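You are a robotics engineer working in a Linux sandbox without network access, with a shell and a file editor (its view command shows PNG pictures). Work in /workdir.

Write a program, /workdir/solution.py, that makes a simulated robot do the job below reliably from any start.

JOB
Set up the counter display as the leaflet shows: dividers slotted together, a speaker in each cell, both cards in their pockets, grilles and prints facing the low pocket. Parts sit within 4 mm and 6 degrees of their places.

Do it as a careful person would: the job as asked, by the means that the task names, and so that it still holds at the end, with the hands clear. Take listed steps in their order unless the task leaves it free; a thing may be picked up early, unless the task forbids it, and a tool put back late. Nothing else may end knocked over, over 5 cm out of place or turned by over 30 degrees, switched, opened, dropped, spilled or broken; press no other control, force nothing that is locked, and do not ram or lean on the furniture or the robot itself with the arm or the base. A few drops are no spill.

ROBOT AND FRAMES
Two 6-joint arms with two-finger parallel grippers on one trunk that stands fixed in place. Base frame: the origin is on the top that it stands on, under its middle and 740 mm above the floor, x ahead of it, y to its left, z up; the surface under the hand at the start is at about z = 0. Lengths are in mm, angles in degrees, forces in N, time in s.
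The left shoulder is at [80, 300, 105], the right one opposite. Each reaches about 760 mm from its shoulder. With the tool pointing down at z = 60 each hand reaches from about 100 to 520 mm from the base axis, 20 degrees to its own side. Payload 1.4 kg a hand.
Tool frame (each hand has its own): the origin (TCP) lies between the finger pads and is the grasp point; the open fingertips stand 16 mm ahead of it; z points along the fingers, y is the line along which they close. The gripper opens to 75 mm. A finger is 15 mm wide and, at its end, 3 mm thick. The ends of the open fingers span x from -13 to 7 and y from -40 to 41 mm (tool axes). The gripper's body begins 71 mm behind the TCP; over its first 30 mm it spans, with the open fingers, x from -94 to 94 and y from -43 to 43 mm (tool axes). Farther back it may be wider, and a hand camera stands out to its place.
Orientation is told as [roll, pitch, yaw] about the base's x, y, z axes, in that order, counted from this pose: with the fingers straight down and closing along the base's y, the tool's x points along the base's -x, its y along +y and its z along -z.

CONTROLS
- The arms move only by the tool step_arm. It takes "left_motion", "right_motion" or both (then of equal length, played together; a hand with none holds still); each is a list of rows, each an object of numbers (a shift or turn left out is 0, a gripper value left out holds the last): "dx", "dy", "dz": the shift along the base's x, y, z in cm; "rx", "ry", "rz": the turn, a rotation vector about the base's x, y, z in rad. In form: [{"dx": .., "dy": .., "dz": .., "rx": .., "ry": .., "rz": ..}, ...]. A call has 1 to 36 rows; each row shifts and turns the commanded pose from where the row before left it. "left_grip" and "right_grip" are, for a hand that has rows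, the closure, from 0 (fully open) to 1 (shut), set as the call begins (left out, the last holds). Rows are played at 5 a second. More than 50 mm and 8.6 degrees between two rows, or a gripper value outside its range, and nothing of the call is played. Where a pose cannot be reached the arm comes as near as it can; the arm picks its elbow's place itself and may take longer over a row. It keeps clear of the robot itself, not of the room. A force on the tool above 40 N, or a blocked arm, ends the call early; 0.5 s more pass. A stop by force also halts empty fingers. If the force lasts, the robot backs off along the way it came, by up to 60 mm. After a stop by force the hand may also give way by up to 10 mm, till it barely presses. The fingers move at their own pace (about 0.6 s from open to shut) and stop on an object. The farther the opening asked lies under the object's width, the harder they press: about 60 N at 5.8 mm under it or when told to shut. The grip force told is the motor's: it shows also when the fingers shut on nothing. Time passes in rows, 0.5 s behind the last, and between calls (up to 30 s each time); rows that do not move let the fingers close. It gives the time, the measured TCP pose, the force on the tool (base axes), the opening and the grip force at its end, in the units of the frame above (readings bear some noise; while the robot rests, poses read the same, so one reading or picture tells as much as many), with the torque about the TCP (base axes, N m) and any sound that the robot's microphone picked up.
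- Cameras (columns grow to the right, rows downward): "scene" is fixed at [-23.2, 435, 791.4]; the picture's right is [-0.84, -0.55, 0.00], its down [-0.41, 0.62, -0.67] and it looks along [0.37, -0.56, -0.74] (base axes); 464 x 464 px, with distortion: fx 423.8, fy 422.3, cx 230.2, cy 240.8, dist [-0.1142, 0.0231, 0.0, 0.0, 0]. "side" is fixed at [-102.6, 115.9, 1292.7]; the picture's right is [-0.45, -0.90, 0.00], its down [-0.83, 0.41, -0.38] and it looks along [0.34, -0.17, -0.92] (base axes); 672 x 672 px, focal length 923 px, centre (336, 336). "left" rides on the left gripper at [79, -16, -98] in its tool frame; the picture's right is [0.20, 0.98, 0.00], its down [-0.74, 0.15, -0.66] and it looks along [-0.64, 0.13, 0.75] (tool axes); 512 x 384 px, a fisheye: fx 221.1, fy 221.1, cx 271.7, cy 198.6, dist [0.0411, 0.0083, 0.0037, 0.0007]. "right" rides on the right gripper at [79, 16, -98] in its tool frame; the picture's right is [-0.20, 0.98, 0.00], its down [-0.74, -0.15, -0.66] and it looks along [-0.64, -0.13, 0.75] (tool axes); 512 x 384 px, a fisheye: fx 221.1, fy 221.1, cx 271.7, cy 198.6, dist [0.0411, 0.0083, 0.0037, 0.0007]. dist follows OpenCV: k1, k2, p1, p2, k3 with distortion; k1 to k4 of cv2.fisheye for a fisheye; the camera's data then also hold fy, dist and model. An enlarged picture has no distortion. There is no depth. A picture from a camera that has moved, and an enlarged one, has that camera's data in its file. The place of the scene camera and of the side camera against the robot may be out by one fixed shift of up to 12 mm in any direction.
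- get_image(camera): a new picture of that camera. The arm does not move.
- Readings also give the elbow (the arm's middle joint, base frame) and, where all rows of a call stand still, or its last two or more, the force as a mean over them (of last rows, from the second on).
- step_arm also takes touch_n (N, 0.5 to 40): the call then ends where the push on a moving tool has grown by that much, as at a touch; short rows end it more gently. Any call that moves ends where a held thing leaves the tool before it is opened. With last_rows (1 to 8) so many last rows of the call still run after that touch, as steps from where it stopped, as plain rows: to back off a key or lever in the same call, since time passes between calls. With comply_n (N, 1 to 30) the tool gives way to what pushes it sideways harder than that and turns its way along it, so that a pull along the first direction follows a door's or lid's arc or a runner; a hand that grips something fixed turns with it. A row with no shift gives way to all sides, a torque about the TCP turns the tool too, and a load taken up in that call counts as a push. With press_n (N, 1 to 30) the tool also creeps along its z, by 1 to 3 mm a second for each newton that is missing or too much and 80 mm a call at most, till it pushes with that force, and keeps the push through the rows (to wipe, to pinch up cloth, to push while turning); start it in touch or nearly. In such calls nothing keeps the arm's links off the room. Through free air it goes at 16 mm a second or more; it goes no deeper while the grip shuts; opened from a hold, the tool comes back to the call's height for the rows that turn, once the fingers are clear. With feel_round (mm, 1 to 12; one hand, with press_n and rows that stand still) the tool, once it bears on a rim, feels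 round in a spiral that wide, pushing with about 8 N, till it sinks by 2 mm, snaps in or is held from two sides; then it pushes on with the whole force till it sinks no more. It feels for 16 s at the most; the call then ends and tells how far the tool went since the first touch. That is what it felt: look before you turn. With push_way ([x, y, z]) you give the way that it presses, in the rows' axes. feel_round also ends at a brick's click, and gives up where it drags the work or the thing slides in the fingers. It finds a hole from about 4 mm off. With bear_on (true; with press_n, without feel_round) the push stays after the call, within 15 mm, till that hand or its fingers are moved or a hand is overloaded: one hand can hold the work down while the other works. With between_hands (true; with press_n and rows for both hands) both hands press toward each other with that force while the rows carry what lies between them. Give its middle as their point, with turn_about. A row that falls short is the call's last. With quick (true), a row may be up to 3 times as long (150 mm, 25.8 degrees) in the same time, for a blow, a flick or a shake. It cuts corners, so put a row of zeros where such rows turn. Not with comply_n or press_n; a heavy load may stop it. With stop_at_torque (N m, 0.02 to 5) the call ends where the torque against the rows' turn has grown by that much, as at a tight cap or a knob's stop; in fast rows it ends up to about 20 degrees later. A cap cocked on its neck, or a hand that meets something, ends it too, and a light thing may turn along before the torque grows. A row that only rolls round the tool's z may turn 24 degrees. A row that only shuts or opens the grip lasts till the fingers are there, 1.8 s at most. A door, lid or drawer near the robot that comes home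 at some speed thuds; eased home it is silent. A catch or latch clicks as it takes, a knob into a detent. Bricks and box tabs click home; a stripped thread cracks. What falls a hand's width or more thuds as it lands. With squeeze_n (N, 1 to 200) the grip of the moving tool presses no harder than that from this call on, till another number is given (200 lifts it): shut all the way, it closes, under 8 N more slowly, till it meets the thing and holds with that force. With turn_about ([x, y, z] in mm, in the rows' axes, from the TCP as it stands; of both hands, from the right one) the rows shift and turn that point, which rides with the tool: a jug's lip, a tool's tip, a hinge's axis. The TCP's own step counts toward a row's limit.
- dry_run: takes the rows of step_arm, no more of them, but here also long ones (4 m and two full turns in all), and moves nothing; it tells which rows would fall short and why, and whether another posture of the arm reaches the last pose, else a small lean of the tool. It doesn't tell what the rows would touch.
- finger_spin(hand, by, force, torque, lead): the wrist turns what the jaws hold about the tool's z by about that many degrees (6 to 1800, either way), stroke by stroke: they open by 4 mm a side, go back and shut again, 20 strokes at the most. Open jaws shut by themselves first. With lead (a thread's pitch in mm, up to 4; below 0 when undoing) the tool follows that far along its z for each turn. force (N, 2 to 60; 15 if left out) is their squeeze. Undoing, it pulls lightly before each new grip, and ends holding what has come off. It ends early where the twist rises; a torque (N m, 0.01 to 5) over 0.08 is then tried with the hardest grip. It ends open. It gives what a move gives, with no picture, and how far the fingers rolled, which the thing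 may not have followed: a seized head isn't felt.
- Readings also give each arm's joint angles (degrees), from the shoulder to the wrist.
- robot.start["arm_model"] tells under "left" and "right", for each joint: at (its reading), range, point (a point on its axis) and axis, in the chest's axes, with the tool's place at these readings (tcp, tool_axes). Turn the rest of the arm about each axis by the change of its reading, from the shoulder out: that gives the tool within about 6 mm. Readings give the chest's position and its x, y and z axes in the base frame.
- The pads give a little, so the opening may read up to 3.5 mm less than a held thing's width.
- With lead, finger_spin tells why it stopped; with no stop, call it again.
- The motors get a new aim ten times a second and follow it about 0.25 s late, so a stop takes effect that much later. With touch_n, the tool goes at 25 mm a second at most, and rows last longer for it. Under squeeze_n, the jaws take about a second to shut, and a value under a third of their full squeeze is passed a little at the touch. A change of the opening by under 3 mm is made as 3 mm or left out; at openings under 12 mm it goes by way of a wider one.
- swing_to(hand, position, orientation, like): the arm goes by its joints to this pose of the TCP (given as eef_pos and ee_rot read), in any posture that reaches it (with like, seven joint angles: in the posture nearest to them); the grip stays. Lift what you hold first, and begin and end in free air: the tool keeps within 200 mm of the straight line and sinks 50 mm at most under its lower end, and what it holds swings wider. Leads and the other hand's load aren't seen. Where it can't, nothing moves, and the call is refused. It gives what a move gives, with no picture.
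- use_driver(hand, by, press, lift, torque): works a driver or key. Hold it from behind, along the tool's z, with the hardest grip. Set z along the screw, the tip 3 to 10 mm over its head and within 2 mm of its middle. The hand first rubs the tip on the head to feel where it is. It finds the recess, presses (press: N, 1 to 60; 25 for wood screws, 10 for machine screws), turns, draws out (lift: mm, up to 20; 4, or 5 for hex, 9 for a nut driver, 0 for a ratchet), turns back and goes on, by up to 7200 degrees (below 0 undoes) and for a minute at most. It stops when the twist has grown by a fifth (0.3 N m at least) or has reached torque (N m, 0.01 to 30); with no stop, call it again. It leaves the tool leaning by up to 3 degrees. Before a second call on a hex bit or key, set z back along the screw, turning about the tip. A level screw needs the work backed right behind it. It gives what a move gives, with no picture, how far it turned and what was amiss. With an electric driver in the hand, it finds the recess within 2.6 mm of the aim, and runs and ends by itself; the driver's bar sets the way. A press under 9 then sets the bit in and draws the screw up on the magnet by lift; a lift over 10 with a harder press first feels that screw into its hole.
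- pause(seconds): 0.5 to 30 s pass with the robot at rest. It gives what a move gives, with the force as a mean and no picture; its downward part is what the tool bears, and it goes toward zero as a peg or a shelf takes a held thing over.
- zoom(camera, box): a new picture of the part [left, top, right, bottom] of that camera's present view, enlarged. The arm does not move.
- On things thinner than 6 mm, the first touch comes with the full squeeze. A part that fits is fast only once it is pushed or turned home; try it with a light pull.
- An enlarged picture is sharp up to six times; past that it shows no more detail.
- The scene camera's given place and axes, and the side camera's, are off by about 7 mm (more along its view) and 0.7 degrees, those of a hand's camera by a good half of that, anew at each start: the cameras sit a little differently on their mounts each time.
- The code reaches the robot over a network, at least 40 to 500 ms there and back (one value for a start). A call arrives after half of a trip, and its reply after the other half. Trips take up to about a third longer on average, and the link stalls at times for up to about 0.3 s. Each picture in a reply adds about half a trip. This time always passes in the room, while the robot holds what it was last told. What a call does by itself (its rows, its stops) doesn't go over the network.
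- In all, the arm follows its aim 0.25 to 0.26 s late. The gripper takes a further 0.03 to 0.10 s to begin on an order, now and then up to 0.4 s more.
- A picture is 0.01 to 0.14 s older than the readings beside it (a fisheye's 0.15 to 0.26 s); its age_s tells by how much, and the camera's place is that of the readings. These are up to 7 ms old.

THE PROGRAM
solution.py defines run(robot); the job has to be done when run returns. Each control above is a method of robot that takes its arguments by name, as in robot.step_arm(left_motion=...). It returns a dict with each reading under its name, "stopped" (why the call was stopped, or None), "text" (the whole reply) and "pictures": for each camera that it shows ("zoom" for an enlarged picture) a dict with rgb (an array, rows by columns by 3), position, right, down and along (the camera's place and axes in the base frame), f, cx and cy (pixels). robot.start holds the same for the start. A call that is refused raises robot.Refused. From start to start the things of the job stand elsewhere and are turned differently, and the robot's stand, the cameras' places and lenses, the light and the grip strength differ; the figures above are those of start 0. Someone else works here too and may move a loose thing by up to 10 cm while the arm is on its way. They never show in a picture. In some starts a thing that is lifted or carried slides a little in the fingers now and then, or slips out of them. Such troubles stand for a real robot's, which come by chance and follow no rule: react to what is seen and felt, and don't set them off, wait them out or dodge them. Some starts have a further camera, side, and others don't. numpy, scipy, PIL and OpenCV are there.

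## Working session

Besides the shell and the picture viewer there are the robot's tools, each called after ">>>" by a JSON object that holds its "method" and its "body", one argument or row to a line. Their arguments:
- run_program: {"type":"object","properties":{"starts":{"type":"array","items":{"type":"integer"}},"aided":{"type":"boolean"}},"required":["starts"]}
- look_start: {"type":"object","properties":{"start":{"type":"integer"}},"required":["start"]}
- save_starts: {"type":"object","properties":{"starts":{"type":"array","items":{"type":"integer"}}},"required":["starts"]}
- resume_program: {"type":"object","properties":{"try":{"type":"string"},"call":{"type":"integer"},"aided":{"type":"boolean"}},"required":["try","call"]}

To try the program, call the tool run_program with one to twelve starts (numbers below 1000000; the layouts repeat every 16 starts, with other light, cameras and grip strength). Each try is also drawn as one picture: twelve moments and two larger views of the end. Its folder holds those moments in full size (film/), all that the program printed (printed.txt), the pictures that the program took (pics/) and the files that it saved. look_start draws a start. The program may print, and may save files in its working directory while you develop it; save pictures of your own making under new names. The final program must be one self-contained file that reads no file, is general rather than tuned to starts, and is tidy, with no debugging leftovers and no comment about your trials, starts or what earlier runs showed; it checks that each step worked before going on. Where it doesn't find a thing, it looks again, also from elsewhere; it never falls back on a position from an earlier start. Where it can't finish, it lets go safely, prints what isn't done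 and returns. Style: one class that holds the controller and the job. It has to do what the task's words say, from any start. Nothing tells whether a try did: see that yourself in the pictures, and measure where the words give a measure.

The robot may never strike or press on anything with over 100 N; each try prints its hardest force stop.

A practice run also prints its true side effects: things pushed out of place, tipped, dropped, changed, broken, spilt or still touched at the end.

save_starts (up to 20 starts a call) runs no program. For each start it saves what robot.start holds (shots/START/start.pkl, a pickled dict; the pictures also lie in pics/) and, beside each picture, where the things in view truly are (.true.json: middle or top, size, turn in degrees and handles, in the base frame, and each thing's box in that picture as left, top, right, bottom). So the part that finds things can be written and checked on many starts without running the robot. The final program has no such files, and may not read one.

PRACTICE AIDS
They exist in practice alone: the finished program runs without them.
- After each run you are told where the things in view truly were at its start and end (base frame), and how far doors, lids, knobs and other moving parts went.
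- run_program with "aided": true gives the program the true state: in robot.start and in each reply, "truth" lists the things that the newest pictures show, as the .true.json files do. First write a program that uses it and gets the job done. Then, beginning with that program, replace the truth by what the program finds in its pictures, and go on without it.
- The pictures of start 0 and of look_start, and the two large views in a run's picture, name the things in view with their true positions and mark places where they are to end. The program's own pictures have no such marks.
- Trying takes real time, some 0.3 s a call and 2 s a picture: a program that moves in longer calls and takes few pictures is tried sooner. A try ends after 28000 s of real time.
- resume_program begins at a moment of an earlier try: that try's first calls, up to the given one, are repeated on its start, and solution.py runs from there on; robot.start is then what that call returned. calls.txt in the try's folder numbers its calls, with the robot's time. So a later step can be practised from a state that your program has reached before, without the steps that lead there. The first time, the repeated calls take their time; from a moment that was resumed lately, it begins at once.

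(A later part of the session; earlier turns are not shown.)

>>> {"method": "run_program", "body": {
  "starts": [1007,1008,1009,1010,1011,1012,1013,1014,1015,1016,1017,1018]
}}

```text
start 1007: the program ran to its end; ended at 666 s after 377 calls; force stops 0; side effects: none; picture: runs/036_start1007/film.png
truly, at the start (base frame, mm): blue display tray middle [244.0, -122.0, 21.0], turned -117.0 degrees; long divider middle [365.0, -356.0, 21.0], turned -180.0 degrees; short divider middle [436.0, -292.0, 21.0], turned -180.0 degrees; short divider middle [294.0, -292.0, 21.0], turned -180.0 degrees; small red speaker middle [435.0, -214.0, 34.0], turned -82.0 degrees; small red speaker middle [303.0, 196.0, 34.0], turned 113.0 degrees; small yellow speaker middle [425.0, 8.0, 34.0], turned -87.0 degrees; small yellow speaker middle [320.0, 78.0, 34.0], turned -56.0 degrees; small blue speaker middle [472.0, -118.0, 34.0], turned 139.0 degrees; small blue speaker middle [472.0, 124.0, 34.0], turned -167.0 degrees; header card middle [365.0, -388.0, 74.0], turned -180.0 degrees; price card middle [300.0, -324.0, 24.0], turned -180.0 degrees; leaflet middle [632.0, -140.0, 133.0], turned -90.0 degrees; battery pack middle [245.0, -500.0, 8.0], turned -86.0 degrees; white battery clip middle [305.0, -535.0, 7.0], turned -90.0 degrees; torn driver middle [180.0, 580.0, 13.0], turned -90.0 degrees
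truly, at the end (base frame, mm): blue display tray middle [250.0, -126.0, 21.0], turned -117.0 degrees; long divider middle [251.0, -125.0, 19.0], turned -117.0 degrees; short divider middle [234.0, -158.0, 19.0], turned 152.0 degrees; short divider middle [267.0, -93.0, 19.0], turned 153.0 degrees; small red speaker middle [310.0, -75.0, 38.0], turned -117.0 degrees; small red speaker middle [255.0, -47.0, 38.0], turned -117.0 degrees; small yellow speaker middle [226.0, -111.0, 38.0], turned -117.0 degrees; small yellow speaker middle [276.0, -140.0, 38.0], turned -118.0 degrees; small blue speaker middle [245.0, -203.0, 38.0], turned -116.0 degrees; small blue speaker middle [190.0, -176.0, 38.0], turned -117.0 degrees; header card middle [306.0, -154.0, 72.0], turned -117.0 degrees; price card middle [192.0, -98.0, 22.0], turned -117.0 degrees; red wireless module middle [305.0, -468.0, 5.0], turned -90.0 degrees; battery pack middle [245.0, -500.0, 8.0], turned -86.0 degrees; white battery clip middle [305.0, -535.0, 7.0], turned -90.0 degrees; circuit board middle [375.0, -495.0, 22.0], turned -93.0 degrees
Trouble: the right arm was stopped: stopped in row 8 (right hand): the held thing left the tool; the commanded pose is now the measured one.
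The display is set up.

start 1008: the program ran to its end; ended at 694 s after 398 calls; force stops 0; side effects: none; picture: runs/036_start1008/film.png
truly, at the start (base frame, mm): blue display tray middle [246.0, -109.0, 21.0], turned 6.0 degrees; long divider middle [365.0, -356.0, 21.0], turned -180.0 degrees; short divider middle [436.0, -292.0, 21.0], turned -180.0 degrees; short divider middle [294.0, -292.0, 21.0], turned -180.0 degrees; small red speaker middle [441.0, -190.0, 34.0], turned -144.0 degrees; small red speaker middle [449.0, -83.0, 34.0], turned -91.0 degrees; small yellow speaker middle [530.0, 142.0, 34.0], turned 10.0 degrees; small yellow speaker middle [451.0, 17.0, 34.0], turned -70.0 degrees; small blue speaker middle [192.0, 78.0, 34.0], turned -34.0 degrees; small blue speaker middle [342.0, 51.0, 34.0], turned -119.0 degrees; header card middle [365.0, -388.0, 74.0], turned -180.0 degrees; price card middle [300.0, -324.0, 24.0], turned -180.0 degrees; circuit board middle [375.0, -495.0, 22.0], turned -93.0 degrees; leaflet middle [629.0, -142.0, 133.0], turned -91.0 degrees; battery pack middle [245.0, -500.0, 8.0], turned -86.0 degrees; white battery clip middle [305.0, -535.0, 7.0], turned -90.0 degrees
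truly, at the end (base frame, mm): blue display tray middle [247.0, -99.0, 21.0], turned 5.0 degrees; long divider middle [246.0, -99.0, 19.0], turned -175.0 degrees; short divider middle [282.0, -96.0, 19.0], turned -85.0 degrees; short divider middle [211.0, -103.0, 19.0], turned -85.0 degrees; small red speaker middle [179.0, -137.0, 38.0], turned 6.0 degrees; small red speaker middle [174.0, -77.0, 38.0], turned 5.0 degrees; small yellow speaker middle [248.0, -127.0, 38.0], turned 5.0 degrees; small yellow speaker middle [244.0, -69.0, 38.0], turned 5.0 degrees; small blue speaker middle [316.0, -64.0, 38.0], turned 5.0 degrees; small blue speaker middle [321.0, -124.0, 38.0], turned 5.0 degrees; header card middle [241.0, -37.0, 72.0], turned 5.0 degrees; price card middle [253.0, -163.0, 22.0], turned 5.0 degrees; red wireless module middle [305.0, -468.0, 5.0], turned -90.0 degrees; battery pack middle [245.0, -500.0, 8.0], turned -86.0 degrees; white battery clip middle [305.0, -535.0, 7.0], turned -90.0 degrees; circuit board middle [375.0, -495.0, 22.0], turned -93.0 degrees
The display is set up.

start 1009: the program ran to its end; ended at 608 s after 348 calls; force stops 0; side effects: none; picture: runs/036_start1009/film.png
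truly, at the start (base frame, mm): blue display tray middle [247.0, -152.0, 21.0], turned 168.0 degrees; long divider middle [365.0, -356.0, 21.0], turned -180.0 degrees; short divider middle [436.0, -292.0, 21.0], turned -180.0 degrees; short divider middle [294.0, -292.0, 21.0], turned -180.0 degrees; small red speaker middle [446.0, -208.0, 34.0], turned -95.0 degrees; small red speaker middle [191.0, 97.0, 34.0], turned 48.0 degrees; small yellow speaker middle [452.0, 4.0, 34.0], turned 25.0 degrees; small yellow speaker middle [237.0, -3.0, 34.0], turned -59.0 degrees; small blue speaker middle [329.0, 33.0, 34.0], turned -101.0 degrees; small blue speaker middle [344.0, 171.0, 34.0], turned -167.0 degrees; header card middle [365.0, -388.0, 74.0], turned -180.0 degrees; price card middle [300.0, -324.0, 24.0], turned -180.0 degrees; red wireless module middle [305.0, -468.0, 5.0], turned -90.0 degrees; circuit board middle [375.0, -495.0, 22.0], turned -93.0 degrees; battery pack middle [245.0, -500.0, 8.0], turned -86.0 degrees; white battery clip middle [305.0, -535.0, 7.0], turned -90.0 degrees
truly, at the end (base frame, mm): blue display tray middle [242.0, -157.0, 21.0], turned 167.0 degrees; long divider middle [242.0, -157.0, 19.0], turned 167.0 degrees; short divider middle [207.0, -149.0, 19.0], turned -104.0 degrees; short divider middle [277.0, -165.0, 19.0], turned -104.0 degrees; small red speaker middle [304.0, -203.0, 38.0], turned 167.0 degrees; small red speaker middle [319.0, -144.0, 38.0], turned 167.0 degrees; small yellow speaker middle [248.0, -129.0, 38.0], turned 166.0 degrees; small yellow speaker middle [235.0, -187.0, 38.0], turned 167.0 degrees; small blue speaker middle [165.0, -170.0, 38.0], turned 166.0 degrees; small blue speaker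 middle [179.0, -110.0, 38.0], turned 166.0 degrees; header card middle [227.0, -218.0, 72.0], turned 167.0 degrees; price card middle [257.0, -96.0, 22.0], turned 167.0 degrees; red wireless module middle [305.0, -468.0, 5.0], turned -90.0 degrees; battery pack middle [245.0, -500.0, 8.0], turned -86.0 degrees; white battery clip middle [305.0, -535.0, 7.0], turned -90.0 degrees; circuit board middle [375.0, -495.0, 22.0], turned -93.0 degrees
Trouble: the left arm was stopped: stopped in row 8 (left hand): the held thing left the tool; the commanded pose is now the measured one.
The display is set up.

start 1010: the program ran to its end; ended at 773 s after 391 calls; force stops 0; side effects: none; picture: runs/036_start1010/film.png
truly, at the start (base frame, mm): blue display tray middle [188.0, -54.0, 21.0], turned 1.0 degrees; long divider middle [365.0, -356.0, 21.0], turned -180.0 degrees; short divider middle [436.0, -292.0, 21.0], turned -180.0 degrees; short divider middle [294.0, -292.0, 21.0], turned -180.0 degrees; small red speaker middle [404.0, -211.0, 34.0], turned 146.0 degrees; small red speaker middle [227.0, 105.0, 34.0], turned -59.0 degrees; small yellow speaker middle [406.0, 10.0, 34.0], turned -133.0 degrees; small yellow speaker middle [353.0, 121.0, 34.0], turned -176.0 degrees; small blue speaker middle [420.0, -90.0, 34.0], turned 156.0 degrees; small blue speaker middle [363.0, 256.0, 34.0], turned -123.0 degrees; header card middle [365.0, -388.0, 74.0], turned -180.0 degrees; price card middle [300.0, -324.0, 24.0], turned -180.0 degrees; red wireless module middle [305.0, -468.0, 5.0], turned -90.0 degrees; circuit board middle [375.0, -495.0, 22.0], turned -93.0 degrees; leaflet middle [616.0, -148.0, 133.0], turned -90.0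 degrees; battery pack middle [245.0, -500.0, 8.0], turned -86.0 degrees
truly, at the end (base frame, mm): blue display tray middle [190.0, -47.0, 21.0], turned 1.0 degrees; long divider middle [191.0, -46.0, 19.0], turned -179.0 degrees; short divider middle [227.0, -45.0, 19.0], turned -90.0 degrees; short divider middle [155.0, -47.0, 19.0], turned -89.0 degrees; small red speaker middle [120.0, -79.0, 38.0], turned 2.0 degrees; small red speaker middle [119.0, -18.0, 38.0], turned 1.0 degrees; small yellow speaker middle [191.0, -75.0, 38.0], turned 0.0 degrees; small yellow speaker middle [189.0, -16.0, 38.0], turned 1.0 degrees; small blue speaker middle [263.0, -76.0, 38.0], turned 1.0 degrees; small blue speaker middle [262.0, -14.0, 38.0], turned 2.0 degrees; header card middle [189.0, 16.0, 72.0], turned 1.0 degrees; price card middle [192.0, -109.0, 22.0], turned 1.0 degrees; red wireless module middle [305.0, -468.0, 5.0], turned -90.0 degrees; battery pack middle [245.0, -500.0, 8.0], turned -86.0 degrees; circuit board middle [375.0, -495.0, 22.0], turned -93.0 degrees; white battery clip middle [305.0, -535.0, 7.0], turned -90.0 degrees
The display is set up.

start 1011: the program ran to its end; ended at 762 s after 472 calls; force stops 0; side effects: none; picture: runs/036_start1011/film.png
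truly, at the start (base frame, mm): blue display tray middle [228.0, 28.0, 21.0], turned 173.0 degrees; long divider middle [365.0, -156.0, 21.0], turned -180.0 degrees; short divider middle [436.0, -92.0, 21.0], turned -180.0 degrees; short divider middle [294.0, -92.0, 21.0], turned -180.0 degrees; small red speaker middle [433.0, 109.0, 34.0], turned -165.0 degrees; small red speaker middle [264.0, 205.0, 34.0], turned -105.0 degrees; small yellow speaker middle [300.0, 303.0, 34.0], turned 4.0 degrees; small yellow speaker middle [408.0, 280.0, 34.0], turned 5.0 degrees; small blue speaker middle [162.0, 220.0, 34.0], turned -126.0 degrees; small blue speaker middle [443.0, 427.0, 34.0], turned 82.0 degrees; header card middle [365.0, -188.0, 74.0], turned -180.0 degrees; price card middle [300.0, -124.0, 24.0], turned -180.0 degrees; circuit board middle [375.0, -295.0, 22.0], turned -93.0 degrees; red wireless module middle [305.0, -268.0, 5.0], turned -90.0 degrees; white battery clip middle [305.0, -335.0, 7.0], turned -90.0 degrees; battery pack middle [245.0, -300.0, 8.0], turned -86.0 degrees
truly, at the end (base frame, mm): blue display tray middle [235.0, 23.0, 21.0], turned 175.0 degrees; long divider middle [236.0, 22.0, 19.0], turned -5.0 degrees; short divider middle [200.0, 26.0, 19.0], turned -96.0 degrees; short divider middle [271.0, 19.0, 19.0], turned -97.0 degrees; small red speaker middle [304.0, -15.0, 38.0], turned 175.0 degrees; small red speaker middle [310.0, 46.0, 38.0], turned 174.0 degrees; small yellow speaker middle [232.0, -7.0, 38.0], turned 175.0 degrees; small yellow speaker middle [241.0, 51.0, 38.0], turned 173.0 degrees; small blue speaker middle [166.0, 58.0, 38.0], turned 174.0 degrees; small blue speaker middle [160.0, 0.0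, 38.0], turned 175.0 degrees; header card middle [229.0, -40.0, 72.0], turned 174.0 degrees; price card middle [241.0, 85.0, 22.0], turned 175.0 degrees; white battery clip middle [305.0, -335.0, 7.0], turned -90.0 degrees; battery pack middle [245.0, -300.0, 8.0], turned -86.0 degrees; long grey shell middle [290.0, -500.0, 28.0], turned -90.0 degrees; red wireless module middle [305.0, -268.0, 5.0], turned -90.0 degrees
The display is set up.

start 1012: the program ran to its end; ended at 586 s after 355 calls; force stops 0; side effects: none; picture: runs/036_start1012/film.png
truly, at the start (base frame, mm): blue display tray middle [255.0, -149.0, 21.0], turned -155.0 degrees; long divider middle [365.0, -356.0, 21.0], turned -180.0 degrees; short divider middle [436.0, -292.0, 21.0], turned -180.0 degrees; short divider middle [294.0, -292.0, 21.0], turned -180.0 degrees; small red speaker middle [465.0, -217.0, 34.0], turned -99.0 degrees; small red speaker middle [191.0, 90.0, 34.0], turned -76.0 degrees; small yellow speaker middle [456.0, 11.0, 34.0], turned 112.0 degrees; small yellow speaker middle [440.0, 117.0, 34.0], turned -5.0 degrees; small blue speaker middle [431.0, -91.0, 34.0], turned -92.0 degrees; small blue speaker middle [472.0, 211.0, 34.0], turned -145.0 degrees; header card middle [365.0, -388.0, 74.0], turned -180.0 degrees; price card middle [300.0, -324.0, 24.0], turned -180.0 degrees; red wireless module middle [305.0, -468.0, 5.0], turned -90.0 degrees; circuit board middle [375.0, -495.0, 22.0], turned -93.0 degrees; battery pack middle [245.0, -500.0, 8.0], turned -86.0 degrees; white battery clip middle [305.0, -535.0, 7.0], turned -90.0 degrees
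truly, at the end (base frame, mm): blue display tray middle [256.0, -158.0, 21.0], turned -156.0 degrees; long divider middle [256.0, -158.0, 19.0], turned -156.0 degrees; short divider middle [223.0, -173.0, 19.0], turned 115.0 degrees; short divider middle [289.0, -144.0, 19.0], turned -65.0 degrees; small red speaker middle [310.0, -101.0, 38.0], turned -156.0 degrees; small red speaker middle [334.0, -154.0, 38.0], turned -156.0 degrees; small yellow speaker middle [268.0, -186.0, 38.0], turned -155.0 degrees; small yellow speaker middle [244.0, -133.0, 38.0], turned -156.0 degrees; small blue speaker middle [202.0, -214.0, 38.0], turned -156.0 degrees; small blue speaker middle [178.0, -160.0, 38.0], turned -156.0 degrees; header card middle [283.0, -215.0, 72.0], turned -156.0 degrees; price card middle [231.0, -101.0, 22.0], turned -156.0 degrees; red wireless module middle [305.0, -468.0, 5.0], turned -90.0 degrees; battery pack middle [245.0, -500.0, 8.0], turned -86.0 degrees; white battery clip middle [305.0, -535.0, 7.0], turned -90.0 degrees; circuit board middle [375.0, -495.0, 22.0], turned -93.0 degrees
The display is set up.

start 1013: the program ran to its end; ended at 588 s after 374 calls; force stops 0; side effects: none; picture: runs/036_start1013/film.png
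truly, at the start (base frame, mm): blue display tray middle [192.0, -127.0, 21.0], turned -78.0 degrees; long divider middle [365.0, -356.0, 21.0], turned -180.0 degrees; short divider middle [436.0, -292.0, 21.0], turned -180.0 degrees; short divider middle [294.0, -292.0, 21.0], turned -180.0 degrees; small red speaker middle [459.0, -170.0, 34.0], turned 138.0 degrees; small red speaker middle [351.0, -42.0, 34.0], turned 63.0 degrees; small yellow speaker middle [257.0, 212.0, 34.0], turned -79.0 degrees; small yellow speaker middle [367.0, 89.0, 34.0], turned -68.0 degrees; small blue speaker middle [451.0, -20.0, 34.0], turned -38.0 degrees; small blue speaker middle [406.0, 193.0, 34.0], turned 39.0 degrees; header card middle [365.0, -388.0, 74.0], turned -180.0 degrees; price card middle [300.0, -324.0, 24.0], turned -180.0 degrees; red wireless module middle [305.0, -468.0, 5.0], turned -90.0 degrees; circuit board middle [375.0, -495.0, 22.0], turned -93.0 degrees; leaflet middle [629.0, -130.0, 133.0], turned -90.0 degrees; battery pack middle [245.0, -500.0, 8.0], turned -86.0 degrees
truly, at the end (base frame, mm): blue display tray middle [201.0, -130.0, 21.0], turned -78.0 degrees; long divider middle [202.0, -130.0, 19.0], turned -78.0 degrees; short divider middle [209.0, -165.0, 19.0], turned -167.0 degrees; short divider middle [194.0, -95.0, 19.0], turned -169.0 degrees; small red speaker middle [216.0, -55.0, 38.0], turned -78.0 degrees; small red speaker middle [157.0, -65.0, 38.0], turned -78.0 degrees; small yellow speaker middle [174.0, -138.0, 38.0], turned -78.0 degrees; small yellow speaker middle [231.0, -124.0, 38.0], turned -78.0 degrees; small blue speaker middle [247.0, -193.0, 38.0], turned -78.0 degrees; small blue speaker middle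 [186.0, -207.0, 38.0], turned -78.0 degrees; header card middle [263.0, -117.0, 72.0], turned -78.0 degrees; price card middle [140.0, -144.0, 22.0], turned -78.0 degrees; red wireless module middle [305.0, -468.0, 5.0], turned -90.0 degrees; battery pack middle [245.0, -500.0, 8.0], turned -86.0 degrees; white battery clip middle [305.0, -535.0, 7.0], turned -90.0 degrees; circuit board middle [375.0, -495.0, 22.0], turned -93.0 degrees
The display is set up.

start 1014: the program ran to its end; ended at 846 s after 447 calls; force stops 0; side effects: none; picture: runs/036_start1014/film.png
truly, at the start (base frame, mm): blue display tray middle [243.0, -107.0, 21.0], turned 176.0 degrees; long divider middle [365.0, -356.0, 21.0], turned -180.0 degrees; short divider middle [436.0, -292.0, 21.0], turned -180.0 degrees; short divider middle [294.0, -292.0, 21.0], turned -180.0 degrees; small red speaker middle [473.0, -156.0, 34.0], turned -2.0 degrees; small red speaker middle [322.0, 41.0, 34.0], turned 106.0 degrees; small yellow speaker middle [380.0, 162.0, 34.0], turned -162.0 degrees; small yellow speaker middle [464.0, 60.0, 34.0], turned -142.0 degrees; small blue speaker middle [466.0, -50.0, 34.0], turned -155.0 degrees; small blue speaker middle [156.0, 194.0, 34.0], turned 125.0 degrees; header card middle [365.0, -388.0, 74.0], turned -180.0 degrees; price card middle [300.0, -324.0, 24.0], turned -180.0 degrees; red wireless module middle [305.0, -468.0, 5.0], turned -90.0 degrees; circuit board middle [375.0, -495.0, 22.0], turned -93.0 degrees; battery pack middle [245.0, -500.0, 8.0], turned -86.0 degrees; white battery clip middle [305.0, -535.0, 7.0], turned -90.0 degrees
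truly, at the end (base frame, mm): blue display tray middle [245.0, -113.0, 21.0], turned 176.0 degrees; long divider middle [245.0, -114.0, 19.0], turned 176.0 degrees; short divider middle [210.0, -111.0, 19.0], turned -94.0 degrees; short divider middle [281.0, -116.0, 19.0], turned -94.0 degrees; small red speaker middle [318.0, -88.0, 38.0], turned 176.0 degrees; small red speaker middle [315.0, -149.0, 38.0], turned 176.0 degrees; small yellow speaker middle [249.0, -85.0, 38.0], turned 176.0 degrees; small yellow speaker middle [243.0, -143.0, 38.0], turned 176.0 degrees; small blue speaker middle [171.0, -139.0, 38.0], turned 176.0 degrees; small blue speaker middle [177.0, -77.0, 38.0], turned 176.0 degrees; header card middle [241.0, -176.0, 72.0], turned 176.0 degrees; price card middle [250.0, -51.0, 22.0], turned 176.0 degrees; red wireless module middle [305.0, -468.0, 5.0], turned -90.0 degrees; battery pack middle [245.0, -500.0, 8.0], turned -86.0 degrees; white battery clip middle [305.0, -535.0, 7.0], turned -90.0 degrees; circuit board middle [375.0, -495.0, 22.0], turned -93.0 degrees
Trouble: the blue speaker 2 has moved.
Trouble: the right arm was stopped: stopped in row 9 (right hand): the held thing left the tool; the commanded pose is now the measured one.
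Trouble: the right arm was stopped: stopped in row 9 (right hand): the held thing left the tool; the commanded pose is now the measured one.
Trouble: the left arm was stopped: stopped in row 6 (left hand): the held thing left the tool; the commanded pose is now the measured one.
The display is set up.

start 1015: the program ran to its end; ended at 554 s after 361 calls; force stops 0; side effects: none; picture: runs/036_start1015/film.png
truly, at the start (base frame, mm): blue display tray middle [250.0, -104.0, 21.0], turned -28.0 degrees; long divider middle [365.0, -356.0, 21.0], turned -180.0 degrees; short divider middle [436.0, -292.0, 21.0], turned -180.0 degrees; short divider middle [294.0, -292.0, 21.0], turned -180.0 degrees; small red speaker middle [439.0, -206.0, 34.0], turned -66.0 degrees; small red speaker middle [384.0, 205.0, 34.0], turned -103.0 degrees; small yellow speaker middle [454.0, -4.0, 34.0], turned -73.0 degrees; small yellow speaker middle [394.0, 94.0, 34.0], turned -112.0 degrees; small blue speaker middle [476.0, -106.0, 34.0], turned -51.0 degrees; small blue speaker middle [514.0, 182.0, 34.0], turned -99.0 degrees; header card middle [365.0, -388.0, 74.0], turned -180.0 degrees; price card middle [300.0, -324.0, 24.0], turned -180.0 degrees; red wireless module middle [305.0, -468.0, 5.0], turned -90.0 degrees; circuit board middle [375.0, -495.0, 22.0], turned -93.0 degrees; leaflet middle [629.0, -130.0, 133.0], turned -90.0 degrees; black baffle middle [405.0, -665.0, 9.0], turned -90.0 degrees
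truly, at the end (base frame, mm): blue display tray middle [254.0, -98.0, 21.0], turned -29.0 degrees; long divider middle [254.0, -98.0, 19.0], turned 151.0 degrees; short divider middle [285.0, -115.0, 19.0], turned -119.0 degrees; short divider middle [222.0, -80.0, 19.0], turned -121.0 degrees; small red speaker middle [207.0, -37.0, 38.0], turned -30.0 degrees; small red speaker middle [176.0, -89.0, 38.0], turned -30.0 degrees; small yellow speaker middle [269.0, -72.0, 38.0], turned -29.0 degrees; small yellow speaker middle [238.0, -122.0, 38.0], turned -30.0 degrees; small blue speaker middle [331.0, -108.0, 38.0], turned -29.0 degrees; small blue speaker middle [302.0, -160.0, 38.0], turned -29.0 degrees; header card middle [285.0, -43.0, 72.0], turned -30.0 degrees; price card middle [222.0, -154.0, 22.0], turned -29.0 degrees; red wireless module middle [305.0, -468.0, 5.0], turned -90.0 degrees; battery pack middle [245.0, -500.0, 8.0], turned -86.0 degrees; white battery clip middle [305.0, -535.0, 7.0], turned -90.0 degrees; circuit board middle [375.0, -495.0, 22.0], turned -93.0 degrees
Trouble: the left hand met something on its way to the yellow speaker 1.
The display is set up.

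start 1016: the program ran to its end; ended at 688 s after 411 calls; force stops 0; side effects: none; picture: runs/036_start1016/film.png
truly, at the start (base frame, mm): blue display tray middle [271.0, -170.0, 21.0], turned 5.0 degrees; long divider middle [365.0, -356.0, 21.0], turned -180.0 degrees; short divider middle [436.0, -292.0, 21.0], turned -180.0 degrees; short divider middle [294.0, -292.0, 21.0], turned -180.0 degrees; small red speaker middle [458.0, -174.0, 34.0], turned 45.0 degrees; small red speaker middle [223.0, 76.0, 34.0], turned 169.0 degrees; small yellow speaker middle [352.0, 126.0, 34.0], turned -62.0 degrees; small yellow speaker middle [431.0, 14.0, 34.0], turned -104.0 degrees; small blue speaker middle [253.0, -35.0, 34.0], turned 144.0 degrees; small blue speaker middle [510.0, 163.0, 34.0], turned 107.0 degrees; header card middle [365.0, -388.0, 74.0], turned -180.0 degrees; price card middle [300.0, -324.0, 24.0], turned -180.0 degrees; red wireless module middle [305.0, -468.0, 5.0], turned -90.0 degrees; circuit board middle [375.0, -495.0, 22.0], turned -93.0 degrees; battery pack middle [245.0, -500.0, 8.0], turned -86.0 degrees; white battery clip middle [305.0, -535.0, 7.0], turned -90.0 degrees
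truly, at the end (base frame, mm): blue display tray middle [270.0, -166.0, 21.0], turned 4.0 degrees; long divider middle [270.0, -165.0, 19.0], turned -176.0 degrees; short divider middle [235.0, -168.0, 19.0], turned -86.0 degrees; short divider middle [306.0, -162.0, 19.0], turned 93.0 degrees; small red speaker middle [197.0, -140.0, 38.0], turned 4.0 degrees; small red speaker middle [201.0, -202.0, 38.0], turned 4.0 degrees; small yellow speaker middle [271.0, -194.0, 38.0], turned 4.0 degrees; small yellow speaker middle [270.0, -135.0, 38.0], turned 4.0 degrees; small blue speaker middle [343.0, -191.0, 38.0], turned 4.0 degrees; small blue speaker middle [340.0, -129.0, 38.0], turned 4.0 degrees; header card middle [267.0, -103.0, 72.0], turned 4.0 degrees; price card middle [275.0, -230.0, 22.0], turned 4.0 degrees; red wireless module middle [305.0, -468.0, 5.0], turned -90.0 degrees; battery pack middle [245.0, -500.0, 8.0], turned -86.0 degrees; white battery clip middle [305.0, -535.0, 7.0], turned -90.0 degrees; circuit board middle [375.0, -495.0, 22.0], turned -93.0 degrees
The display is set up.

start 1017: the program ran to its end; ended at 625 s after 373 calls; force stops 0; side effects: none; picture: runs/036_start1017/film.png
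truly, at the start (base frame, mm): blue display tray middle [201.0, 78.0, 21.0], turned -69.0 degrees; long divider middle [365.0, -156.0, 21.0], turned -180.0 degrees; short divider middle [436.0, -92.0, 21.0], turned -180.0 degrees; short divider middle [294.0, -92.0, 21.0], turned -180.0 degrees; small red speaker middle [434.0, -31.0, 34.0], turned 5.0 degrees; small red speaker middle [219.0, 259.0, 34.0], turned -95.0 degrees; small yellow speaker middle [472.0, 177.0, 34.0], turned 74.0 degrees; small yellow speaker middle [298.0, 343.0, 34.0], turned 102.0 degrees; small blue speaker middle [414.0, 78.0, 34.0], turned -166.0 degrees; small blue speaker middle [396.0, 290.0, 34.0], turned -102.0 degrees; header card middle [365.0, -188.0, 74.0], turned -180.0 degrees; price card middle [300.0, -124.0, 24.0], turned -180.0 degrees; circuit board middle [375.0, -295.0, 22.0], turned -93.0 degrees; white battery clip middle [305.0, -335.0, 7.0], turned -90.0 degrees; red wireless module middle [305.0, -268.0, 5.0], turned -90.0 degrees; battery pack middle [245.0, -300.0, 8.0], turned -86.0 degrees
truly, at the end (base frame, mm): blue display tray middle [205.0, 79.0, 21.0], turned -70.0 degrees; long divider middle [206.0, 80.0, 19.0], turned -70.0 degrees; short divider middle [218.0, 46.0, 19.0], turned -160.0 degrees; short divider middle [193.0, 113.0, 19.0], turned -159.0 degrees; small red speaker middle [152.0, 136.0, 38.0], turned -68.0 degrees; small red speaker middle [208.0, 157.0, 38.0], turned -70.0 degrees; small yellow speaker middle [179.0, 69.0, 38.0], turned -70.0 degrees; small yellow speaker middle [232.0, 91.0, 38.0], turned -69.0 degrees; small blue speaker middle [202.0, 0.0, 38.0], turned -70.0 degrees; small blue speaker middle [259.0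, 21.0, 38.0], turned -70.0 degrees; header card middle [265.0, 101.0, 72.0], turned -70.0 degrees; price card middle [146.0, 56.0, 22.0], turned -70.0 degrees; white battery clip middle [305.0, -335.0, 7.0], turned -90.0 degrees; battery pack middle [245.0, -300.0, 8.0], turned -86.0 degrees; red wireless module middle [305.0, -268.0, 5.0], turned -90.0 degrees; circuit board middle [375.0, -295.0, 22.0], turned -93.0 degrees
Trouble: the price card does not sit in its place.
Trouble: there is no way to bring in the price card.
The display is set up.

start 1018: the program ran to its end; ended at 995 s after 429 calls; force stops 0; side effects: none; picture: runs/036_start1018/film.png
truly, at the start (base frame, mm): blue display tray middle [232.0, -140.0, 21.0], turned 179.0 degrees; long divider middle [365.0, -356.0, 21.0], turned -180.0 degrees; short divider middle [436.0, -292.0, 21.0], turned -180.0 degrees; short divider middle [294.0, -292.0, 21.0], turned -180.0 degrees; small red speaker middle [377.0, 84.0, 34.0], turned -56.0 degrees; small red speaker middle [423.0, -121.0, 34.0], turned 129.0 degrees; small yellow speaker middle [566.0, 81.0, 34.0], turned 9.0 degrees; small yellow speaker middle [207.0, 182.0, 34.0], turned 78.0 degrees; small blue speaker middle [469.0, -15.0, 34.0], turned 17.0 degrees; small blue speaker middle [346.0, 203.0, 34.0], turned 136.0 degrees; header card middle [365.0, -388.0, 74.0], turned -180.0 degrees; price card middle [300.0, -324.0, 24.0], turned -180.0 degrees; red wireless module middle [305.0, -468.0, 5.0], turned -90.0 degrees; circuit board middle [375.0, -495.0, 22.0], turned -93.0 degrees; leaflet middle [630.0, -193.0, 133.0], turned -91.0 degrees; battery pack middle [245.0, -500.0, 8.0], turned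 -86.0 degrees
truly, at the end (base frame, mm): blue display tray middle [230.0, -149.0, 21.0], turned 180.0 degrees; long divider middle [230.0, -149.0, 19.0], turned 180.0 degrees; short divider middle [194.0, -148.0, 19.0], turned -90.0 degrees; short divider middle [266.0, -149.0, 19.0], turned -91.0 degrees; small red speaker middle [301.0, -120.0, 38.0], turned 179.0 degrees; small red speaker middle [302.0, -179.0, 38.0], turned -180.0 degrees; small yellow speaker middle [230.0, -121.0, 38.0], turned 180.0 degrees; small yellow speaker middle [229.0, -180.0, 38.0], turned 180.0 degrees; small blue speaker middle [158.0, -120.0, 38.0], turned 180.0 degrees; small blue speaker middle [157.0, -177.0, 38.0], turned 179.0 degrees; header card middle [230.0, -212.0, 72.0], turned 179.0 degrees; price card middle [230.0, -86.0, 22.0], turned 180.0 degrees; red wireless module middle [305.0, -468.0, 5.0], turned -90.0 degrees; battery pack middle [245.0, -500.0, 8.0], turned -86.0 degrees; circuit board middle [375.0, -495.0, 22.0], turned -93.0 degrees; white battery clip middle [305.0, -535.0, 7.0], turned -90.0 degrees
Trouble: the yellow speaker 2 has moved.
The display is set up.
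```

```bash
cd /workdir && cmp solution.py /tmp/final_a.py && echo same; cat dev/meas.py; ls runs | tail -15
```

```text
same
# meas.py: stdin lines "start x y yaw | 11 x (x y z yaw)" in the reply's order -> worst error against the places in the tray
import sys,numpy as np
P=[[(0,0)],[(35.75,0),(-35.75,0)]]*1
kinds=['lon','sho','sho','red','red','yel','yel','blu','blu','hea','pri']
pl=dict(lon=([(0,0)],19,0,180),sho=([(35.75,0),(-35.75,0)],19,90,180),red=([(-71.8,29.8),(-71.8,-29.8)],38.5,0,360),yel=([(0,29.8),(0,-29.8)],38.5,0,360),blu=([(71.8,29.8),(71.8,-29.8)],38.5,0,360),hea=([(0,63.2)],71.5,0,360),pri=([(0,-63.2)],22,0,360))
for l in sys.stdin:
    v=np.array(l.replace('|',' ').split(),float)
    if not len(v): continue
    s,x,y,a=v[:4];c,n=np.cos(np.radians(a)),np.sin(np.radians(a));e=[];used=set()
    for k,(X,Y,Z,A) in zip(kinds,v[4:].reshape(11,4)):
        p=np.array([c*(X-x)+n*(Y-y),-n*(X-x)+c*(Y-y)]);ps,z,a0,m=pl[k];d=[np.hypot(np.linalg.norm(p-q),Z-z) for q in ps];used.add((k,np.argmin(d)))
        e.append((min(d),abs((A-a-a0+m/2)%m-m/2),k))
    print(int(s),'places',len(used),'worst %.1f mm (%s)'%max((d,k) for d,_,k in e),'%.0f deg'%max(t for _,t,_ in e))
034_start210
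034_start211
035_start207
036_start1007
036_start1008
036_start1009
036_start1010
036_start1011
036_start1012
036_start1013
036_start1014
036_start1015
036_start1016
036_start1017
036_start1018
```

```bash
cd /workdir && cat > /tmp/m036.txt <<'E'
1007 250 -126 -117 | 251 -125 19 -117 234 -158 19 152 267 -93 19 153 310 -75 38 -117 255 -47 38 -117 226 -111 38 -117 276 -140 38 -118 245 -203 38 -116 190 -176 38 -117 306 -154 72 -117 192 -98 22 -117
1008 247 -99 5 | 246 -99 19 -175 282 -96 19 -85 211 -103 19 -85 179 -137 38 6 174 -77 38 5 248 -127 38 5 244 -69 38 5 316 -64 38 5 321 -124 38 5 241 -37 72 5 253 -163 22 5
1009 242 -157 167 | 242 -157 19 167 207 -149 19 -104 277 -165 19 -104 304 -203 38 167 319 -144 38 167 248 -129 38 166 235 -187 38 167 165 -170 38 166 179 -110 38 166 227 -218 72 167 257 -96 22 167
1010 190 -47 1 | 191 -46 19 -179 227 -45 19 -90 155 -47 19 -89 120 -79 38 2 119 -18 38 1 191 -75 38 0 189 -16 38 1 263 -76 38 1 262 -14 38 2 189 16 72 1 192 -109 22 1
1011 235 23 175 | 236 22 19 -5 200 26 19 -96 271 19 19 -97 304 -15 38 175 310 46 38 174 232 -7 38 175 241 51 38 173 166 58 38 174 160 0 38 175 229 -40 72 174 241 85 22 175
1012 256 -158 -156 | 256 -158 19 -156 223 -173 19 115 289 -144 19 -65 310 -101 38 -156 334 -154 38 -156 268 -186 38 -155 244 -133 38 -156 202 -214 38 -156 178 -160 38 -156 283 -215 72 -156 231 -101 22 -156
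1013 201 -130 -78 | 202 -130 19 -78 209 -165 19 -167 194 -95 19 -169 216 -55 38 -78 157 -65 38 -78 174 -138 38 -78 231 -124 38 -78 247 -193 38 -78 186 -207 38 -78 263 -117 72 -78 140 -144 22 -78
1014 245 -113 176 | 245 -114 19 176 210 -111 19 -94 281 -116 19 -94 318 -88 38 176 315 -149 38 176 249 -85 38 176 243 -143 38 176 171 -139 38 176 177 -77 38 176 241 -176 72 176 250 -51 22 176
1015 254 -98 -29 | 254 -98 19 151 285 -115 19 -119 222 -80 19 -121 207 -37 38 -30 176 -89 38 -30 269 -72 38 -29 238 -122 38 -30 331 -108 38 -29 302 -160 38 -29 285 -43 72 -30 222 -154 22 -29
1016 270 -166 4 | 270 -165 19 -176 235 -168 19 -86 306 -162 19 93 197 -140 38 4 201 -202 38 4 271 -194 38 4 270 -135 38 4 343 -191 38 4 340 -129 38 4 267 -103 72 4 275 -230 22 4
1017 205 79 -70 | 206 80 19 -70 218 46 19 -160 193 113 19 -159 152 136 38 -68 208 157 38 -70 179 69 38 -70 232 91 38 -69 202 0 38 -70 259 21 38 -70 265 101 72 -70 146 56 22 -70
1018 230 -149 180 | 230 -149 19 180 194 -148 19 -90 266 -149 19 -91 301 -120 38 179 302 -179 38 -180 230 -121 38 180 229 -180 38 180 158 -120 38 180 157 -177 38 179 230 -212 72 179 230 -86 22 180
E
python3 dev/meas.py < /tmp/m036.txt; ls runs/036_start1017; for s in 1007 1009 1014 1015 1017 1018; do echo == $s; cat runs/036_start$s/printed.txt; done
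```

```text
1007 places 11 worst 3.0 mm (yel) 1 deg
1008 places 11 worst 2.4 mm (yel) 1 deg
1009 places 11 worst 1.9 mm (blu) 1 deg
1010 places 11 worst 2.1 mm (blu) 1 deg
1011 places 11 worst 3.8 mm (yel) 2 deg
1012 places 11 worst 2.3 mm (yel) 1 deg
1013 places 11 worst 2.9 mm (yel) 1 deg
1014 places 11 worst 2.6 mm (yel) 0 deg
1015 places 11 worst 2.6 mm (yel) 2 deg
1016 places 11 worst 2.5 mm (yel) 1 deg
1017 places 11 worst 2.1 mm (yel) 2 deg
1018 places 11 worst 2.2 mm (blu) 1 deg
calls.txt
film
film.png
pics
printed.txt
solution.py
== 1007
Trouble: the right arm was stopped: stopped in row 8 (right hand): the held thing left the tool; the commanded pose is now the measured one.
The display is set up.
== 1009
Trouble: the left arm was stopped: stopped in row 8 (left hand): the held thing left the tool; the commanded pose is now the measured one.
The display is set up.
== 1014
Trouble: the blue speaker 2 has moved.
Trouble: the right arm was stopped: stopped in row 9 (right hand): the held thing left the tool; the commanded pose is now the measured one.
Trouble: the right arm was stopped: stopped in row 9 (right hand): the held thing left the tool; the commanded pose is now the measured one.
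Trouble: the left arm was stopped: stopped in row 6 (left hand): the held thing left the tool; the commanded pose is now the measured one.
The display is set up.
== 1015
Trouble: the left hand met something on its way to the yellow speaker 1.
The display is set up.
== 1017
Trouble: the price card does not sit in its place.
Trouble: there is no way to bring in the price card.
The display is set up.
== 1018
Trouble: the yellow speaker 2 has moved.
The display is set up.
```

```bash
cd /workdir && grep -n -i -E "open\(|pickle|truth|start ?[0-9]|run [0-9]|debug|imwrite|np\.load|TODO" solution.py | head; grep -n "^class \|^def " solution.py; sed -n 1,80p solution.py
```

```text
32:def shift(x=0., y=0., z=0.):
38:def turn(axis, angle):
47:def frame(x, y, z, origin):
56:def apply(T, points):
63:def twist(v):
71:def untwist(T):
75:def adjoint(T):
83:def between(A, B, count):
88:def angle_between(A, B):
101:def links(hand, q):
110:def fk(hand, q):
114:def ik(hand, T):
131:def joint_room(q):
137:def read_pose(reply, hand):
143:def looking(hand, bearing, reach, height, tilt, spin=0):
152:def solid(points, paint):
165:def box(x, y, z, paint):
169:def rounded(x, y, z, radius, paint):
176:def buried(solids, points):
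180:def spots_on(solids, paint, count=40):
191:def shape(solids, step=2.5, blocks=None):
213:def cast(bodies, rays, up):
233:def distance_to(model, points):
248:def tray_shape():
262:def divider_shape(half, slots, upwards, paint):
272:def card_shape(half, bands):
279:def speaker_shape(paint):
289:def rack_shape():
297:def joined(bodies):
317:def fingers_shape(opening):
328:def finger_balls(opening):
339:def palm_balls(hand):
351:def arm_bodies(hand, q):
357:def room(hand, q, opening, bodies, load=None, floor=0):
377:def standoff(T):
389:def camera_pose(picture):
393:def project(view, points):
398:def rays_of(view, pixels):
403:def in_view(view, points, pixels):
408:def sample(image, pixels):
412:def likeness(seen, paint):
423:def paint_judge(view, model, others):
451:def search(view, camera, model, rests, others, allowed):
482:def outline(view, model, T, others):
507:def tinted(colours, paint):
513:def blemish(view, model, T, others, size=48):
524:def agreement(view, model, T, others):
540:def slopes(view, edge, T):
548:def candidates(view, edge, reach, count=5):
573:def fit(view, model, prior, spread, others, start=None):
623:def grasps_on(model, across, tips):
636:def resting(model, turns):
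642:def corners_of(model):
646:def kind(model, grasps, alike=EYE[None]):
655:def strip_kind(model, xs, zs, lever, **more):
661:def speaker_kind(paint):
683:def place(kind_name, pose, depth, entry, aside, guide, gape, pitch=0, release=EYE):
694:def steps():
704:def air_stops(model, farthest):
713:def hands_apart(giver, given, taken):
721:def barrier(margin, enough):
747:class DisplayJob:
1790:def run(robot):
"""Sets up the counter display: dividers, speakers and cards go into the tray as the leaflet shows.

The arms' readings are degrees off, and the slots leave half a millimetre a side. So every move is
steered by the cameras: solid models are fitted to the edges in their pictures, and one Kalman
filter keeps the arms' errors and the places of all things. A planner picks grasps that serve both
ends of a move and, where there is none, adds a stop on the table or a pass from hand to hand.

Lengths are in mm and angles in degrees. A pose is a 4 x 4 matrix; most helpers also take stacks.
"""
import contextlib
import functools
import itertools
from operator import itemgetter
from types import SimpleNamespace as Rec

import cv2
import numpy as np
from scipy.ndimage import gaussian_filter1d
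from scipy.sparse.csgraph import dijkstra
from scipy.spatial import ConvexHull
from scipy.spatial.distance import cdist
from scipy.spatial.transform import Rotation

norm = np.linalg.norm


# ---------------------------------------------------------------- poses

EYE = np.eye(4)


def shift(x=0., y=0., z=0.):
    T = np.tile(EYE, np.broadcast(x, y, z).shape + (1, 1))
    T[..., 0, 3], T[..., 1, 3], T[..., 2, 3] = x, y, z
    return T


def turn(axis, angle):
    i, j = {'x': (1, 2), 'y': (2, 0), 'z': (0, 1)}[axis]
    T = np.tile(EYE, np.shape(angle) + (1, 1))
    T[..., i, i] = T[..., j, j] = np.cos(np.radians(angle))
    T[..., j, i] = np.sin(np.radians(angle))
    T[..., i, j] = -T[..., j, i]
    return T


def frame(x, y, z, origin):
    T = shift(*origin)
    T[:3, :3] = Rotation.from_matrix(np.column_stack([x, y, z])).as_matrix()
    return T


inv = np.linalg.inv


def apply(T, points):
    points = np.asarray(points, float)
    if points.ndim == 1:
        return T[..., :3, :3] @ points + T[..., :3, 3]
    return points @ np.swapaxes(T[..., :3, :3], -1, -2) + T[..., None, :3, 3]


def twist(v):
    """The pose of a shift v[:3] and a rotation vector v[3:]."""
    v = np.array(v, float)
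    T = shift(v[..., 0], v[..., 1], v[..., 2])
    T[..., :3, :3] = Rotation.from_rotvec(v[..., 3:], degrees=True).as_matrix()
    return T


def untwist(T):
    return np.concatenate([T[..., :3, 3], Rotation.from_matrix(T[..., :3, :3]).as_rotvec(degrees=True)], -1)


def adjoint(T):
    """Takes a small twist from a frame to the one that it stands in."""
    A = np.zeros((6, 6))
    A[:3, :3] = A[3:, 3:] = T[:3, :3]
    A[:3, 3:] = np.radians(np.cross(T[:3, 3], T[:3, :3].T).T)
    return A
```

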